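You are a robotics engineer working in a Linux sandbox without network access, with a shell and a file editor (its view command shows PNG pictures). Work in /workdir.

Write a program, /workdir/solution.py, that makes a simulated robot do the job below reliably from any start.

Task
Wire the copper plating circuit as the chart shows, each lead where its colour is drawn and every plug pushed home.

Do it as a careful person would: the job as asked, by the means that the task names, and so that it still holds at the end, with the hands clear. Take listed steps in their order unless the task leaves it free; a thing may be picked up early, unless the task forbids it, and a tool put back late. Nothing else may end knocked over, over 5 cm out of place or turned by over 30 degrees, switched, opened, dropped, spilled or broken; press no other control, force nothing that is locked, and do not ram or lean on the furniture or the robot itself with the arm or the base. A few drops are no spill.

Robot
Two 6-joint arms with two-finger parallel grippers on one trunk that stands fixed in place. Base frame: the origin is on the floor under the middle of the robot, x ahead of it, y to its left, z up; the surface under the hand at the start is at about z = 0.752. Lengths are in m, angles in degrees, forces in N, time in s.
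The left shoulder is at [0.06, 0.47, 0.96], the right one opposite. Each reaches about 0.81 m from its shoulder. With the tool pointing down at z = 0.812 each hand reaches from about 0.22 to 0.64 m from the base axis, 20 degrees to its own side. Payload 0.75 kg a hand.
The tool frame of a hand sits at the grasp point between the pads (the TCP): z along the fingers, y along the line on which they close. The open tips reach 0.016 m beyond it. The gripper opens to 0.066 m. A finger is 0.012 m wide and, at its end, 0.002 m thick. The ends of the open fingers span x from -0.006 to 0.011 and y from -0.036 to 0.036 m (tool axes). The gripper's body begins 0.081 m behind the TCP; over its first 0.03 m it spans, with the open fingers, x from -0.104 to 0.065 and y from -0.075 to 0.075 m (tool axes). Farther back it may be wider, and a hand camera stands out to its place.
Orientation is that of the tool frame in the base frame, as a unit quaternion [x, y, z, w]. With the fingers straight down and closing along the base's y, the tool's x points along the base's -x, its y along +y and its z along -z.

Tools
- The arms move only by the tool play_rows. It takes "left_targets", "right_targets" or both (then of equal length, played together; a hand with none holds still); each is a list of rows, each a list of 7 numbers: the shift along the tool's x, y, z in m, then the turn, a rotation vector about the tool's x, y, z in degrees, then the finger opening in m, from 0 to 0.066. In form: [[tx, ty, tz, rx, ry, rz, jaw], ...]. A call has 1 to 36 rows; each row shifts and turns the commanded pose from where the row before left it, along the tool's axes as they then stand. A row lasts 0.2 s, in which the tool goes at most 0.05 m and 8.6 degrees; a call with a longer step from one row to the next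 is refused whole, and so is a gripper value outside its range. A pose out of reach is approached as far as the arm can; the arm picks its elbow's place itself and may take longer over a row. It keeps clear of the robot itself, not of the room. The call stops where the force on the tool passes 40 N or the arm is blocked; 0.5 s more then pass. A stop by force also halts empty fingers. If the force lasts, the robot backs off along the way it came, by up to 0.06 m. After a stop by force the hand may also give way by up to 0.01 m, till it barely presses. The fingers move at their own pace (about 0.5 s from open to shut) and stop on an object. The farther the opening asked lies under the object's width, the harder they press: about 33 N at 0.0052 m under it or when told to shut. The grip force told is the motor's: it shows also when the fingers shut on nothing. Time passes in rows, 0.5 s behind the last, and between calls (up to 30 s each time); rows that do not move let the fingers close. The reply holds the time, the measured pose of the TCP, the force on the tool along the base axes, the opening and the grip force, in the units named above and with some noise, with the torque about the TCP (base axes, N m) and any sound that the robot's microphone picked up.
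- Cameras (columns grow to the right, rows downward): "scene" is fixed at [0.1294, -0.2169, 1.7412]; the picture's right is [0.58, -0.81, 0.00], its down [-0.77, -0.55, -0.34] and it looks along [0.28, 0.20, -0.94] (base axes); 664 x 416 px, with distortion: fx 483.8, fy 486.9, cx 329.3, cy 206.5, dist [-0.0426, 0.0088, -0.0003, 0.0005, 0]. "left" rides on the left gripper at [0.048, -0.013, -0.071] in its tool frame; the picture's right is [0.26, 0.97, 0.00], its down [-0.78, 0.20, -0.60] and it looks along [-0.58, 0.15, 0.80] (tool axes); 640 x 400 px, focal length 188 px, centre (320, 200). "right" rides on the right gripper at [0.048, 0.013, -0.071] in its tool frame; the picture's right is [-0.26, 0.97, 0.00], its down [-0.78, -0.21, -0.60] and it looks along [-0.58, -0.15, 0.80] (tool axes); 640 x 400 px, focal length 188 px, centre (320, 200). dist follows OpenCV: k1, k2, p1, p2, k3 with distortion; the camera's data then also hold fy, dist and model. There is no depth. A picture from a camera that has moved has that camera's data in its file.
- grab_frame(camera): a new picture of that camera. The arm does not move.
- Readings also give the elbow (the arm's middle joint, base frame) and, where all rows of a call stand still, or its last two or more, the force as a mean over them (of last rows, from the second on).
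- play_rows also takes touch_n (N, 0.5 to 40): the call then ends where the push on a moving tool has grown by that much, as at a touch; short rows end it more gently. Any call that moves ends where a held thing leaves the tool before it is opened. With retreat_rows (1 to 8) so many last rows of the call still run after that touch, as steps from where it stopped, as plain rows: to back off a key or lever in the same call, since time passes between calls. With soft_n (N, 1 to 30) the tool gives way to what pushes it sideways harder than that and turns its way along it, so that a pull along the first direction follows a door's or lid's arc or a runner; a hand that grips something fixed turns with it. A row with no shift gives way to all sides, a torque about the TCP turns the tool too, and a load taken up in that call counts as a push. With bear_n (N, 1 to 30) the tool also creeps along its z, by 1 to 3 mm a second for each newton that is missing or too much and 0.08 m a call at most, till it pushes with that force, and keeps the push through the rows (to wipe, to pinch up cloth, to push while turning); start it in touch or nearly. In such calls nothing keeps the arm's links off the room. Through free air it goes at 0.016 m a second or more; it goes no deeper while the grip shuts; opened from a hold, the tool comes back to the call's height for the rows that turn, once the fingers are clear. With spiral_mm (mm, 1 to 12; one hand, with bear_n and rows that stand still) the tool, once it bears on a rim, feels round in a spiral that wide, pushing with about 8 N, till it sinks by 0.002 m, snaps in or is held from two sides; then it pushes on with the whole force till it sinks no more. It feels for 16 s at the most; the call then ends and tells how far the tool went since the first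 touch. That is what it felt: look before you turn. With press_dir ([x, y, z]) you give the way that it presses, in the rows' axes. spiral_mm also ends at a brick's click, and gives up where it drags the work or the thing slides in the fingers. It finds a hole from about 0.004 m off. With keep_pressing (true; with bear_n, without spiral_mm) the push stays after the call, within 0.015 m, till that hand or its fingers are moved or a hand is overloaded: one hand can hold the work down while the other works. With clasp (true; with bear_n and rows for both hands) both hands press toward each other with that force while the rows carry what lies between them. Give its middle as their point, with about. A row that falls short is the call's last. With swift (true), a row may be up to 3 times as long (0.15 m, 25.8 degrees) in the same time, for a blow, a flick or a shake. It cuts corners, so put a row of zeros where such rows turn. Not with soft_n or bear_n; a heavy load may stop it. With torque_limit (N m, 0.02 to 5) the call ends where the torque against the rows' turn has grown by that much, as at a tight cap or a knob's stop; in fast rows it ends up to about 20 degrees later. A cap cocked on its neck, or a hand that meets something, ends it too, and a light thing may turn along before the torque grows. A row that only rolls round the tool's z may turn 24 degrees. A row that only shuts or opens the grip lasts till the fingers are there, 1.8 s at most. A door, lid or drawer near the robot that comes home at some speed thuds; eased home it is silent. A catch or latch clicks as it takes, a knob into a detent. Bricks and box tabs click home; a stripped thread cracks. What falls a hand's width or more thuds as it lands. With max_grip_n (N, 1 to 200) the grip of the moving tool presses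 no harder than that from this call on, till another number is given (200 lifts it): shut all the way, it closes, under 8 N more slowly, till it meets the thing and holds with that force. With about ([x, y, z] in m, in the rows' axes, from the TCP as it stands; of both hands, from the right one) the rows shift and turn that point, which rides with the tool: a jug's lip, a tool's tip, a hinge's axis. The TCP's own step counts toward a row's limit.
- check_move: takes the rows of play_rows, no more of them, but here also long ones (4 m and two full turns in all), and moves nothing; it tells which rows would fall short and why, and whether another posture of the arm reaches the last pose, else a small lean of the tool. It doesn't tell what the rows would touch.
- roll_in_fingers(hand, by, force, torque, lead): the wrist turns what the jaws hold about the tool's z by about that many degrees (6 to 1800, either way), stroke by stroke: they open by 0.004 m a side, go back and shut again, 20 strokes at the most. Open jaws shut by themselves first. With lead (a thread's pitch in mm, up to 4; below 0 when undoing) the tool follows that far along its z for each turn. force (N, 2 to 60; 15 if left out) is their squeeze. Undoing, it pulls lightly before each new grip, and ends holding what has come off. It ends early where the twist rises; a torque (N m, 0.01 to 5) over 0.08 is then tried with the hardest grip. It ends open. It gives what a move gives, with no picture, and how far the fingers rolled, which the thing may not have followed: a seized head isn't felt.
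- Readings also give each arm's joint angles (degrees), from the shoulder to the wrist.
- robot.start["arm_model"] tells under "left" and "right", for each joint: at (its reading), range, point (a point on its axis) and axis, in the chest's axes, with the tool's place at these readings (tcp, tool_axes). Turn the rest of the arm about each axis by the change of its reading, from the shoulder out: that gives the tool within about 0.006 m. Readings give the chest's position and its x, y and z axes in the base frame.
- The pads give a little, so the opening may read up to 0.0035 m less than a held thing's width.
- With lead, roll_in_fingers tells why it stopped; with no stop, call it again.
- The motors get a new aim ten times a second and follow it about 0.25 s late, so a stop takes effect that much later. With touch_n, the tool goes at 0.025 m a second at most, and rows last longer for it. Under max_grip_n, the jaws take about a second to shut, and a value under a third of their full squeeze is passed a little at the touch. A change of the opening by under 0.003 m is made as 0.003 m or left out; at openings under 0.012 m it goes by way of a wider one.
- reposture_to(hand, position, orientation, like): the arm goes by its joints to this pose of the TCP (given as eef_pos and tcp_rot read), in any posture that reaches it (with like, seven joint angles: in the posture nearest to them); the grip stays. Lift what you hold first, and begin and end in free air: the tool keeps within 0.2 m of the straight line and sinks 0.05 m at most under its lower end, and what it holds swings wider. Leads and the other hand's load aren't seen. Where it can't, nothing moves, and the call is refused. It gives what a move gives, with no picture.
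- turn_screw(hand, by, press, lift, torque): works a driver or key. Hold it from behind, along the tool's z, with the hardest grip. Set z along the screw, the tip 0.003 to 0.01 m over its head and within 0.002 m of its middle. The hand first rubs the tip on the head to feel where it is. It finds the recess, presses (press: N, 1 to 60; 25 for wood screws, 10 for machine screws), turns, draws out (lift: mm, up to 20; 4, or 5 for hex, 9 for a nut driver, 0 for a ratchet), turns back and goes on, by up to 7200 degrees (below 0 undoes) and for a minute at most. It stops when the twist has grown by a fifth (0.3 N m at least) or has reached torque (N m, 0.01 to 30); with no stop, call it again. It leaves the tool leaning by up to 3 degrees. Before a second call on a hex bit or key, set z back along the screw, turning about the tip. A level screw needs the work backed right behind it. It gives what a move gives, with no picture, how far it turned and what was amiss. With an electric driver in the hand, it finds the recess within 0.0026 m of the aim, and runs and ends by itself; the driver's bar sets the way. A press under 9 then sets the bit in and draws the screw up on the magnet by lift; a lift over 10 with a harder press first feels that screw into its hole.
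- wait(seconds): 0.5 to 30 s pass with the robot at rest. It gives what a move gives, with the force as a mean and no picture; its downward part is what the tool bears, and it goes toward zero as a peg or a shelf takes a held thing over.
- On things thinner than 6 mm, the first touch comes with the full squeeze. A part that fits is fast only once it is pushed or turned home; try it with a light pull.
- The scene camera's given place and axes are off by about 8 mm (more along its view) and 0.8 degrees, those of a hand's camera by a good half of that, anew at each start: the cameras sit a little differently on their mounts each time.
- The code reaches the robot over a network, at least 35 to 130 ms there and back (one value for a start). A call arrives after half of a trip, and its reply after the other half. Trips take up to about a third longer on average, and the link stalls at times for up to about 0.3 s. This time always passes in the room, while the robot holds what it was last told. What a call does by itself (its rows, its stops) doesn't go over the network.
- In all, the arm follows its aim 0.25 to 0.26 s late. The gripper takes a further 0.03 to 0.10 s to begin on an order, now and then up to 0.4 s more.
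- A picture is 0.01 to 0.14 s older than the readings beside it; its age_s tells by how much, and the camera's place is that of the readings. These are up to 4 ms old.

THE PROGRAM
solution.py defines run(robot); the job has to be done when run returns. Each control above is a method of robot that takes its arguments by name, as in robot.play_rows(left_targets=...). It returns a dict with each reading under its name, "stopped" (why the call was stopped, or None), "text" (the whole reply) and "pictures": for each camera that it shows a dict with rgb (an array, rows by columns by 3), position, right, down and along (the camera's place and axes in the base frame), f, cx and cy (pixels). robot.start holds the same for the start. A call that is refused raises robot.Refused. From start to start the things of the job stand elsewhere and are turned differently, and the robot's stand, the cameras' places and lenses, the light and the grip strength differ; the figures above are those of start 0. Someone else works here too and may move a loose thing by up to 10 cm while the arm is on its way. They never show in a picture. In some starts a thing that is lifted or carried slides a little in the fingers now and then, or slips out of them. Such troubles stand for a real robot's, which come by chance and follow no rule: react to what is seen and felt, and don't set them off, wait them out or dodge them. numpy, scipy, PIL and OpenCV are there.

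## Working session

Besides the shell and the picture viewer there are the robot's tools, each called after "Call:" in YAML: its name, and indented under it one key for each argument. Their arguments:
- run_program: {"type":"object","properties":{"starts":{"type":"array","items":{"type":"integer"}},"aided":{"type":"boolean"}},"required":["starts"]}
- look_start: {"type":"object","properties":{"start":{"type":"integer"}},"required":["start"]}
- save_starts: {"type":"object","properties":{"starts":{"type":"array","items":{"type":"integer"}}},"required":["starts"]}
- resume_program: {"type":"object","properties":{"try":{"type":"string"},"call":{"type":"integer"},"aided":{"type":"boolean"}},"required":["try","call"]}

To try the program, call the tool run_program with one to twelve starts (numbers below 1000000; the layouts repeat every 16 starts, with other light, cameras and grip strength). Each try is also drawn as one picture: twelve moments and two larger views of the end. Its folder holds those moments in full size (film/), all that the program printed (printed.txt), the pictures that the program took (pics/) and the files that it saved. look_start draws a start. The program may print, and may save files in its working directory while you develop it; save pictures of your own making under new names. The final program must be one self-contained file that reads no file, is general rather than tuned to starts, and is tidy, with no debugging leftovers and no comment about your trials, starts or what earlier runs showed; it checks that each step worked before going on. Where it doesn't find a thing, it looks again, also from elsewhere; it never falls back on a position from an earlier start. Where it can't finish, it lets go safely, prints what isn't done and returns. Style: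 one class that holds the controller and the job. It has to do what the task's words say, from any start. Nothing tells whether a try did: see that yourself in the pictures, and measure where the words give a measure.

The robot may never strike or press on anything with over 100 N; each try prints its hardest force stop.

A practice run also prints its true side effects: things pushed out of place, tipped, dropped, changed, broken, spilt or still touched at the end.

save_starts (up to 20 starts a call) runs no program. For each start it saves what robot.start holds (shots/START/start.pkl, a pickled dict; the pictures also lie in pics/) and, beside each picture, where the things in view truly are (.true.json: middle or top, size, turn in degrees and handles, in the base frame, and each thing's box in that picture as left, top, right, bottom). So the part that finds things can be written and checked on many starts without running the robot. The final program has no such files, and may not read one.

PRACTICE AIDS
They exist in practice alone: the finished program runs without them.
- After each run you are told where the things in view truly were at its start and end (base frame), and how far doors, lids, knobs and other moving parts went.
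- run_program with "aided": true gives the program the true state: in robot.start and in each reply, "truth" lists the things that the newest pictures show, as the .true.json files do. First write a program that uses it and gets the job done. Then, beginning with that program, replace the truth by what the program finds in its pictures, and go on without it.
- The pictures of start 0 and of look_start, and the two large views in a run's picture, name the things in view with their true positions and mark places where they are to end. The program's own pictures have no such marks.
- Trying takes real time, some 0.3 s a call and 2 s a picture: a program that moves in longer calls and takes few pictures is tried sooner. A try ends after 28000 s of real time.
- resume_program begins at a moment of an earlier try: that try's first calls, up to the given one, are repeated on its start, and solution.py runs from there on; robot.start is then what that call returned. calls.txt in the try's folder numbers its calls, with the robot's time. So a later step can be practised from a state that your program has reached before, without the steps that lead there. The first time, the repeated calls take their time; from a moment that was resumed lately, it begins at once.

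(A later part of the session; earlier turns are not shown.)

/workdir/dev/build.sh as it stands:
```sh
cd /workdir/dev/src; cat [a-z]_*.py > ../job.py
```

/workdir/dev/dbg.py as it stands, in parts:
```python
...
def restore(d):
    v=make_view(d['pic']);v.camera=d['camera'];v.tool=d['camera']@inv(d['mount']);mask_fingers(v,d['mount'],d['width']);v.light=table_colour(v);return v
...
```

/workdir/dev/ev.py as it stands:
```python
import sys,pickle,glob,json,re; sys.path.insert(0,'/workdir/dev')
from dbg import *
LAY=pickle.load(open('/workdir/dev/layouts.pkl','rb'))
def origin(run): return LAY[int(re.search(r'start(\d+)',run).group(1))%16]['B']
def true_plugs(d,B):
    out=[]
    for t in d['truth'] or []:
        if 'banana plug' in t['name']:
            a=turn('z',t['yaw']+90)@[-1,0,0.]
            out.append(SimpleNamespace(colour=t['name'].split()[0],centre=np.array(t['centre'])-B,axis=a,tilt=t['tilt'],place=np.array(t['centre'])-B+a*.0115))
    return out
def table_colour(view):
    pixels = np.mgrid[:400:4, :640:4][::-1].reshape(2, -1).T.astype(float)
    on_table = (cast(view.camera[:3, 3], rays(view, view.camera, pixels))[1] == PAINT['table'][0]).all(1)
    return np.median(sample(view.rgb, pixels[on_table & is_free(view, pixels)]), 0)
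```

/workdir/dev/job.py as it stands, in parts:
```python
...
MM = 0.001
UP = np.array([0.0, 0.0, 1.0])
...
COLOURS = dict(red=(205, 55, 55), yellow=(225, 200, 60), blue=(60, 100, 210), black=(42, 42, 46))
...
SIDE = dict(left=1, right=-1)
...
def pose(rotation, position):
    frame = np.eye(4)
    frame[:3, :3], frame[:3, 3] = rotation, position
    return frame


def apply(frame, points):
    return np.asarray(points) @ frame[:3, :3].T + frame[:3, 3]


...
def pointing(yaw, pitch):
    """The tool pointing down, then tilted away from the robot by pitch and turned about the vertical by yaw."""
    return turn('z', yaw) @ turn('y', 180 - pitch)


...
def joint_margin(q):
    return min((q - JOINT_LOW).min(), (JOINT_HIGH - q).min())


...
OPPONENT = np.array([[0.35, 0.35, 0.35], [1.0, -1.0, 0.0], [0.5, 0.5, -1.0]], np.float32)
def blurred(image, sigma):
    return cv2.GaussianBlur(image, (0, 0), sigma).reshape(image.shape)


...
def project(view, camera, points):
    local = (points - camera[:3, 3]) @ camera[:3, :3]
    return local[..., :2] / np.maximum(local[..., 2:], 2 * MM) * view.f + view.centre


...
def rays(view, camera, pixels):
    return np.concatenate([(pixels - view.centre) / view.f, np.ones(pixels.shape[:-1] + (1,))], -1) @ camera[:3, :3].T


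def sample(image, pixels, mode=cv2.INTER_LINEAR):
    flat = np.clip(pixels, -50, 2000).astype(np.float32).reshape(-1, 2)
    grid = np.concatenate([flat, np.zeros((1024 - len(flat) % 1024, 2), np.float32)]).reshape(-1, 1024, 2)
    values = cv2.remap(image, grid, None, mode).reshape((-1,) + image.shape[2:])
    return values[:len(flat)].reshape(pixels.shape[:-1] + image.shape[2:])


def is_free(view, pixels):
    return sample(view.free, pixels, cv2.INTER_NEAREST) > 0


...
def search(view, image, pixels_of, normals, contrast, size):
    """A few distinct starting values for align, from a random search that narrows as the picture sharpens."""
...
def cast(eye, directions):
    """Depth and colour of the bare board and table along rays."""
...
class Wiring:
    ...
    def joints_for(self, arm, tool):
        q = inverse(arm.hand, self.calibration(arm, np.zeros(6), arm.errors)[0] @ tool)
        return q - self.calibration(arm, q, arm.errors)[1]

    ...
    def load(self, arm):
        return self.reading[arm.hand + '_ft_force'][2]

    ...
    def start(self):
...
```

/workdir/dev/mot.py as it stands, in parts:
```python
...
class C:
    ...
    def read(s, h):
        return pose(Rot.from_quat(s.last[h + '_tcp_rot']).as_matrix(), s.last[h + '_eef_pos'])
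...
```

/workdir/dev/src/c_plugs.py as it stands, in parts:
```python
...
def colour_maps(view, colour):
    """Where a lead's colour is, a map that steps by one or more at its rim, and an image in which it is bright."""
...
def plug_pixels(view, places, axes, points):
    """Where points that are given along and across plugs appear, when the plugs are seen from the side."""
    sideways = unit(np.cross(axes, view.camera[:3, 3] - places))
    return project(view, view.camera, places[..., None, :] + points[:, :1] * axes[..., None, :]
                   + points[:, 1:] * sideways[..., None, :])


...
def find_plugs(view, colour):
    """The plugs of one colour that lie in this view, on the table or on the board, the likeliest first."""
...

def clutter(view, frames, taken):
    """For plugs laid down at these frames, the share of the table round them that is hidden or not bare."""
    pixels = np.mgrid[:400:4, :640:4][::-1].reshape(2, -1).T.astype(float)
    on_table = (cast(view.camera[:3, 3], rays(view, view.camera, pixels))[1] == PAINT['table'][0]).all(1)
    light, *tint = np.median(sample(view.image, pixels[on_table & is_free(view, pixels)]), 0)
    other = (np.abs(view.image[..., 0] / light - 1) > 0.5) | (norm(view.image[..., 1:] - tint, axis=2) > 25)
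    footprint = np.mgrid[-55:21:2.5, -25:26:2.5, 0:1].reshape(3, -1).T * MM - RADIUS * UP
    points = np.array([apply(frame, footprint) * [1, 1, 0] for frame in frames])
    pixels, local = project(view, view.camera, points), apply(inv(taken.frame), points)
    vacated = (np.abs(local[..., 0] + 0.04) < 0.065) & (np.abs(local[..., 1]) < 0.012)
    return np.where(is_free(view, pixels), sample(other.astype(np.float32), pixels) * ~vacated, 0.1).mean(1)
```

View /workdir/view/a.png

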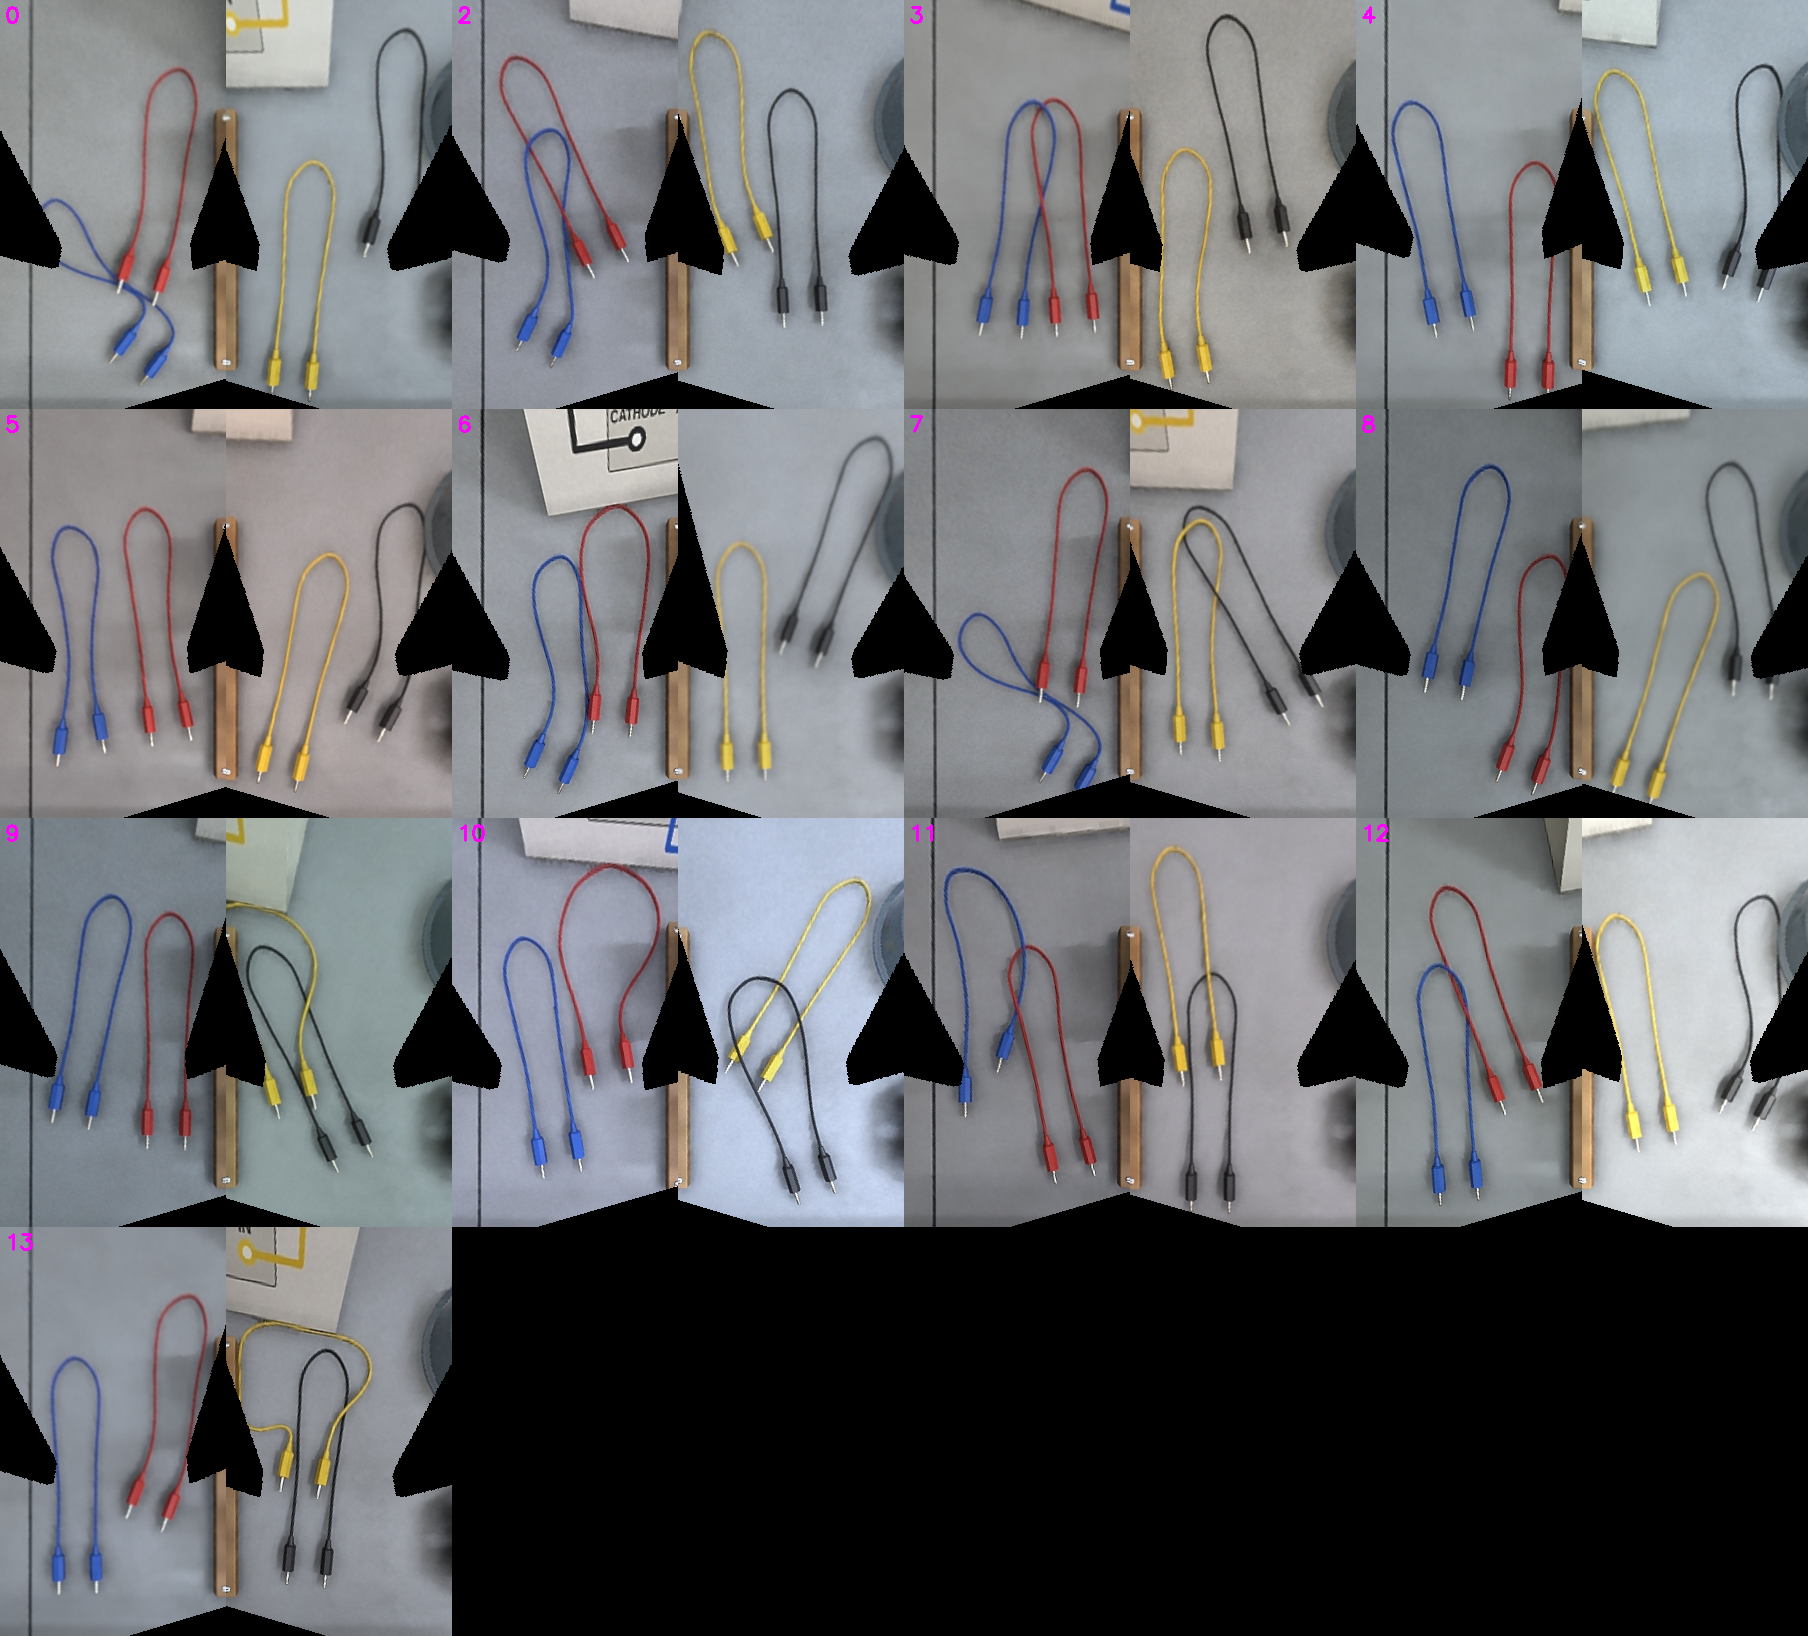

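```bash
cd /workdir/dev; python3 - <<'E'
import re
s=open('src/c_plugs.py').read()
i=s.index('def clutter(')
s=s[:i]+'''def grown(mask, by):
    return cv2.dilate(mask.astype(np.uint8), cv2.getStructuringElement(cv2.MORPH_ELLIPSE, (2 * by + 1,) * 2)) > 0


def lead_mask(view, colour):
    """The pixels in which a lead of this colour may lie on the table."""
    member = colour_maps(view, colour)[0] & (view.free > 0)
    rows, columns = np.nonzero(member)
    eye, directions = view.camera[:3, 3], rays(view, view.camera, np.c_[columns, rows].astype(float))
    x, y, z = (eye + directions * cast(eye, directions)[0][:, None]).T
    member[rows, columns] = (z < 0.1 * MM) & (np.abs(x - 0.04) < 0.24) & (np.abs(np.abs(y) - 0.275) < 0.1)
    return member


def touching(view, colour, others):
    """In how many pixels other leads lie against this one."""
    return sum((grown(lead_mask(view, colour), 3) & lead_mask(view, other)).sum() for other in others)


def clutter(view, ignored, frames, along, across):
    """The share of the table round plugs at these frames that is hidden or covered, but for the ignored pixels."""
    light, *tint = view.light @ OPPONENT.T
    covered = (np.abs(view.image[..., 0] / light - 0.95) > 0.42) | (norm(view.image[..., 1:] - tint, axis=2) > 25)
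    patch = np.mgrid[along[0]:along[1]:2, -across:across + 1:2, 0:1].reshape(3, -1).T * MM
    pixels = project(view, view.camera, np.array([apply(frame, patch) for frame in frames]) * [1, 1, 0] + 2 * MM * UP)
    return np.where(is_free(view, pixels), sample(np.float32(covered & ~grown(ignored, 2)), pixels), 0.1).mean(1)


def plug_mask(view, plug):
    """The pixels of a lying plug and the first bit of its cord."""
    corners = plug_pixels(view, plug.place, plug.axis, np.array([(18, -7), (18, 7), (-100, 10), (-100, -10)]) * MM)
    return cv2.fillConvexPoly(np.zeros_like(view.free), np.round(corners).astype(np.int32), 1) > 0

'''
open('src/c_plugs.py','w').write(s)
E
sh build.sh; cat > t34.py <<'E'
from ev import *
ims=[]
for r in sorted(glob.glob('/workdir/runs/01[15]_*')):
    n=int(re.search(r'start(\d+)',r).group(1))%16
    V=pickle.load(open(r+'/views.pkl','rb'));out='%2d '%n
    for hand,cs in (('left',('red','blue')),('right',('yellow','black'))):
        d=[d for d in V if d['hand']==hand and abs(d['camera'][1,3])>.2][0]
        v=restore(d)
        out+=' | touch %4d'%touching(v,cs[0],[c for c in COLOURS if c!=cs[0]])
        for c in cs:
            P=sorted(find_plugs(v,c),key=lambda p:abs(p.place[1]))
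            out+=' '+c[:3]+' '+' '.join('%.2f'%clutter(v,colour_maps(v,c)[0]&plug_mask(v,p),[p.frame],(-30,0),16)[0] for p in P)
    print(out)
E
python3 t34.py
```

```text
 4  | touch   74 red 0.00 0.00 blu 0.00 0.00 | touch    8 yel 0.00 0.00 bla 0.03
 5  | touch    0 red 0.00 0.00 blu 0.00 0.00 | touch   27 yel 0.00 0.00 bla 0.01 0.03
 6  | touch  162 red 0.00 0.07 blu 0.00 0.00 | touch    1 yel 0.00 0.00 bla 0.00 0.07
 7  | touch  109 red 0.00 0.05 blu 0.04 0.00 | touch   36 yel 0.00 0.00 bla 0.00 0.02
 8  | touch  146 red 0.02 0.00 blu 0.00 0.00 | touch   56 yel 0.00 0.00 bla 0.03
 9  | touch   78 red 0.00 0.00 blu 0.00 0.00 | touch  132 yel 0.00 0.08 bla 0.00 0.00
10  | touch  150 red 0.04 0.01 blu 0.00 0.00 | touch  182 yel 0.05 0.02 bla 0.00 0.00
11  | touch  112 red 0.00 0.00 blu 0.00 0.01 | touch  193 yel 0.07 0.03 bla 0.00 0.03
12  | touch  171 red 0.01 0.00 blu 0.00 0.00 | touch   69 yel 0.00 0.00 bla 0.06
13  | touch   70 red 0.02 0.00 blu 0.00 0.00 | touch  192 yel 0.10 0.11 bla 0.00 0.00
 5  | touch    3 red 0.00 0.00 blu 0.00 0.00 | touch   49 yel 0.00 0.00 bla 0.02 0.03
 0  | touch   74 red 0.00 0.04 blu 0.01 0.00 | touch  155 yel 0.00 0.00 bla 0.00
 2  | touch  137 red 0.00 0.11 blu 0.00 0.00 | touch   24 yel 0.03 0.02 bla 0.00 0.00
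 3  | touch   15 red 0.00 0.00 blu 0.00 0.00 | touch    6 yel 0.00 0.00 bla 0.00 0.00
```

```bash
cd /workdir/dev; python3 - <<'E'
s=open('src/c_plugs.py').read()
s=s.replace('''    """The pixels in which a lead of this colour may lie on the table."""
    member = colour_maps(view, colour)[0] & (view.free > 0)
''','''    """The pixels in which a lead of this colour lies on the table."""
    member = colour_maps(view, colour)[0] & (view.free > 0)
    if colour == 'black':
        member &= cv2.morphologyEx(np.float32(view.rgb / view.light).max(2), cv2.MORPH_BLACKHAT, np.ones((7, 7))) > 0.28
''')
open('src/c_plugs.py','w').write(s)
E
sh build.sh; python3 t34.py | sed 's/ \(red\|blu\|yel\|bla\)[ 0-9.]*//g'; cat > t35.py <<'E'
from ev import *
ims=[]
for r,hand in eval(sys.argv[1]):
    V=pickle.load(open('/workdir/runs/'+r+'/views.pkl','rb'))
    d=[d for d in V if d['hand']==hand and abs(d['camera'][1,3])>.2][0];v=restore(d)
    im=(v.rgb*.6).astype(np.uint8)
    for c in COLOURS: im[lead_mask(v,c)]=dict(COLOURS,black=(0,255,0))[c]
    ims.append(cv2.resize(im[:340,200:440],None,fx=2,fy=2,interpolation=0))
cv2.imwrite('/workdir/view/a.png',np.hstack(ims)[:,:,::-1])
E
python3 t35.py "[('015_start115','left'),('011_start103','right'),('015_start112','right'),('011_start102','right')]"
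```

```text
 4  | touch    1blu 0.00 0.00 | touch    0bla 0.03
 5  | touch    0blu 0.00 0.00 | touch    0bla 0.01 0.03
 6  | touch   93blu 0.00 0.00 | touch    0bla 0.00 0.07
 7  | touch    6blu 0.04 0.00 | touch   26bla 0.00 0.02
 8  | touch    1blu 0.00 0.00 | touch    0bla 0.03
 9  | touch    0blu 0.00 0.00 | touch   80bla 0.00 0.00
10  | touch    4blu 0.00 0.00 | touch  105bla 0.00 0.00
11  | touch   34blu 0.00 0.01 | touch  144bla 0.00 0.03
12  | touch   55blu 0.00 0.00 | touch   31bla 0.06
13  | touch    0blu 0.00 0.00 | touch  103bla 0.00 0.00
 5  | touch    0blu 0.00 0.00 | touch    0bla 0.02 0.03
 0  | touch    5blu 0.01 0.00 | touch    1bla 0.00
 2  | touch   35blu 0.00 0.00 | touch    3bla 0.00 0.00
 3  | touch   13blu 0.00 0.00 | touch    6bla 0.00 0.00
```

View /workdir/view/a.png

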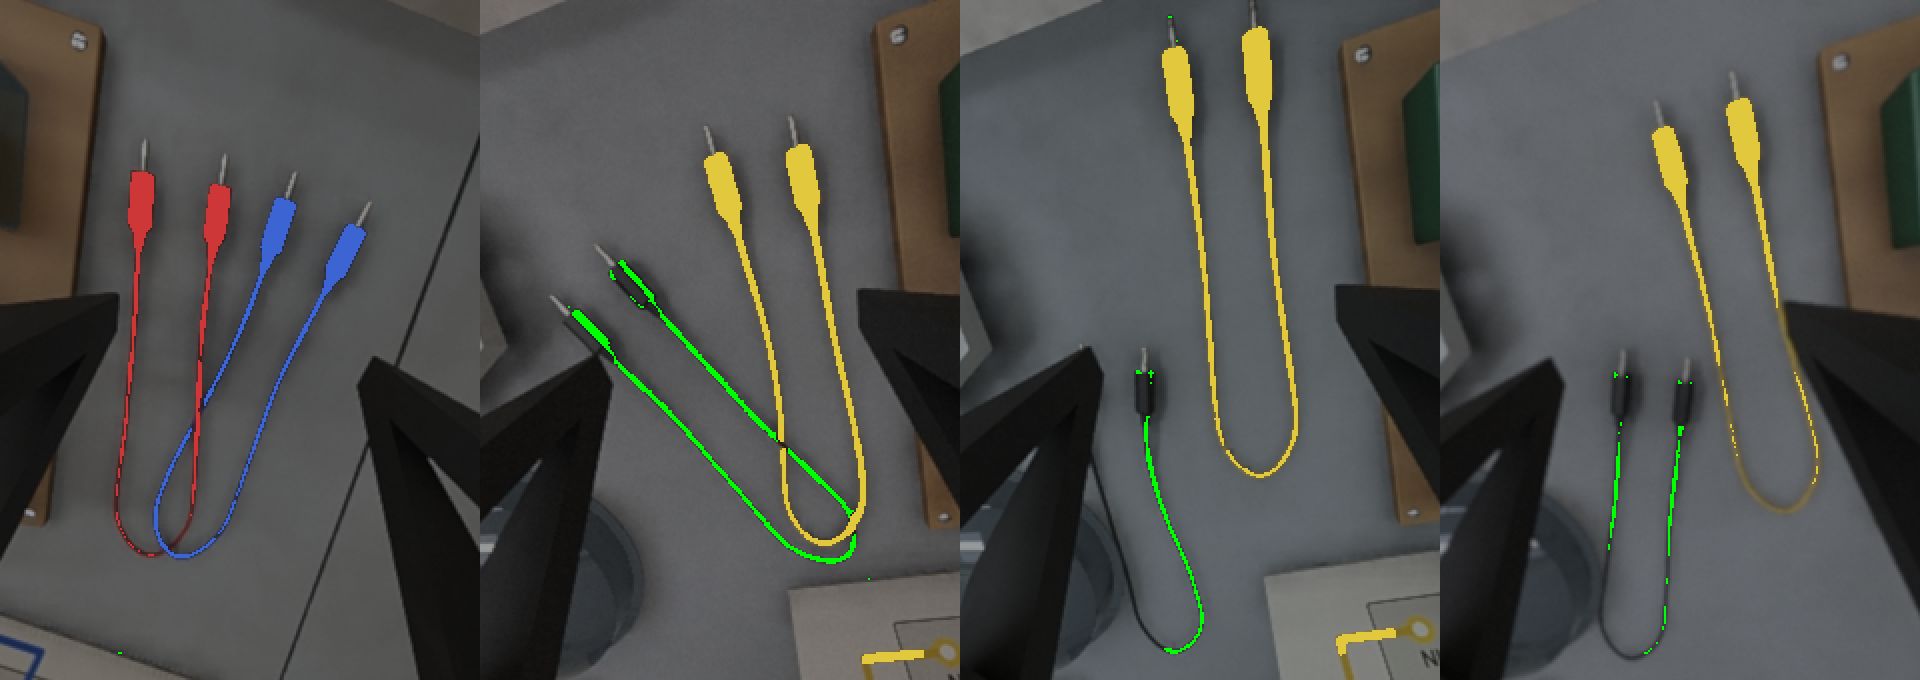

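```bash
cd /workdir/dev; python3 - <<'E'
s=open('src/c_plugs.py').read()
i=s.index("    member = colour_maps(view, colour)[0] & (view.free > 0)\n    if colour == 'black':");j=s.index("    rows, columns = np.nonzero(member)\n    eye")
s=s[:i]+'''    if colour == 'black':
        rgb = blurred(view.rgb, 0.6) / np.float32(view.light)
        member = (cv2.morphologyEx(rgb.max(2), cv2.MORPH_BLACKHAT, np.ones((7, 7))) > 0.2) & (np.ptp(rgb, axis=2) < 0.09)
    else:
        member = colour_maps(view, colour)[1] > 0.05
    member &= view.free > 0
'''+s[j:]
s=s.replace("grown(lead_mask(view, colour), 3)","grown(lead_mask(view, colour), 4)")
open('src/c_plugs.py','w').write(s)
E
sh build.sh; sed -i 's/\[c for c in COLOURS if c!=cs\[0\]\]/cs[1:]/' t34.py; python3 t34.py | sed -E 's/ ?(red|blu|yel|bla)[ 0-9.]*//g' | tr '\n' ';'
cat > t36.py <<'E'
from ev import *
class R: start=pickle.load(open('/workdir/shots/0/start.pkl','rb'))
c=Wiring(R)
BS=[(x,y) for x in(.37,.42,.47,.52) for y in(-.2,-.1,0,.1)]
for P in [(0,.27,.25),(.03,.27,.4),(.0,.27,.52),(-.16,.22,.52),(-.04,.22,.52),(-.04,.33,.52),(-.16,.33,.52),(-.16,.33,.4),(.04,.22,.34),(.08,.22,.26)]:
    out=[]
    for pitch in(20,35,50,60,70,85):
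        m=[]
        for B in BS:
            for arm in c.arms:
                s=SIDE[arm.hand];arm.board=pose(np.eye(3),[*B,.74])
                m.append(joint_margin(c.joints_for(arm,pose(pointing(-20*s,pitch),np.array(P)*[1,s,1]))))
        out.append('%d:%3.0f/%3.0f'%(pitch,min(m),np.percentile(m,20)))
    print(P,*out)
E
python3 t36.py
```

```text
 4  | touch    0| touch   67; 5  | touch    0| touch   28; 6  | touch  160| touch   23; 7  | touch   24| touch  164; 8  | touch    0| touch    6; 9  | touch    0| touch  249;10  | touch    0| touch  276;11  | touch   66| touch  397;12  | touch  133| touch  238;13  | touch    0| touch  469; 5  | touch    0| touch   69; 0  | touch   31| touch   32; 2  | touch  110| touch   57; 3  | touch   61| touch   26;(0, 0.27, 0.25) 20: 21/ 39 35: 22/ 23 50:  1/  2 60: -8/ -2 70: -2/  4 85: -9/ -4
(0.03, 0.27, 0.4) 20: -7/ 16 35: -7/ 45 50: 27/ 30 60: 14/ 16 70: -2/  3 85: -2/  6
(0.0, 0.27, 0.52) 20: -7/ -7 35: -7/ -7 50: -7/ 37 60:  3/ 38 70: 21/ 23 85: -3/  3
(-0.16, 0.22, 0.52) 20: -7/ -7 35: -7/ 19 50: -1/ 30 60:-43/ 34 70:-45/ 36 85:-40/ 26
(-0.04, 0.22, 0.52) 20: -7/ -7 35: -7/ -7 50: -7/ 34 60: -7/ 37 70: 20/ 25 85: -4/  7
(-0.04, 0.33, 0.52) 20: -7/ -7 35: -7/ 24 50: 23/ 45 60: 36/ 39 70: 21/ 26 85: -3/  6
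(-0.16, 0.33, 0.52) 20: -7/  6 35:  2/ 20 50: -1/ 29 60:-28/ 32 70:-36/ 28 85:-35/ 23
(-0.16, 0.33, 0.4) 20: 20/ 31 35: 18/ 40 50: 11/ 33 60:-25/ 25 70:-37/ 18 85:-42/  8
(0.04, 0.22, 0.34) 20: -7/ 18 35: -7/ 39 50: 17/ 19 60:  2/  4 70: -9/ -6 85:-13/ -1
(0.08, 0.22, 0.26) 20: -7/ 25 35: -7/ 26 50:  1/  7 60: -9/ -6 70:-10/  1 85:-12/ -4
```

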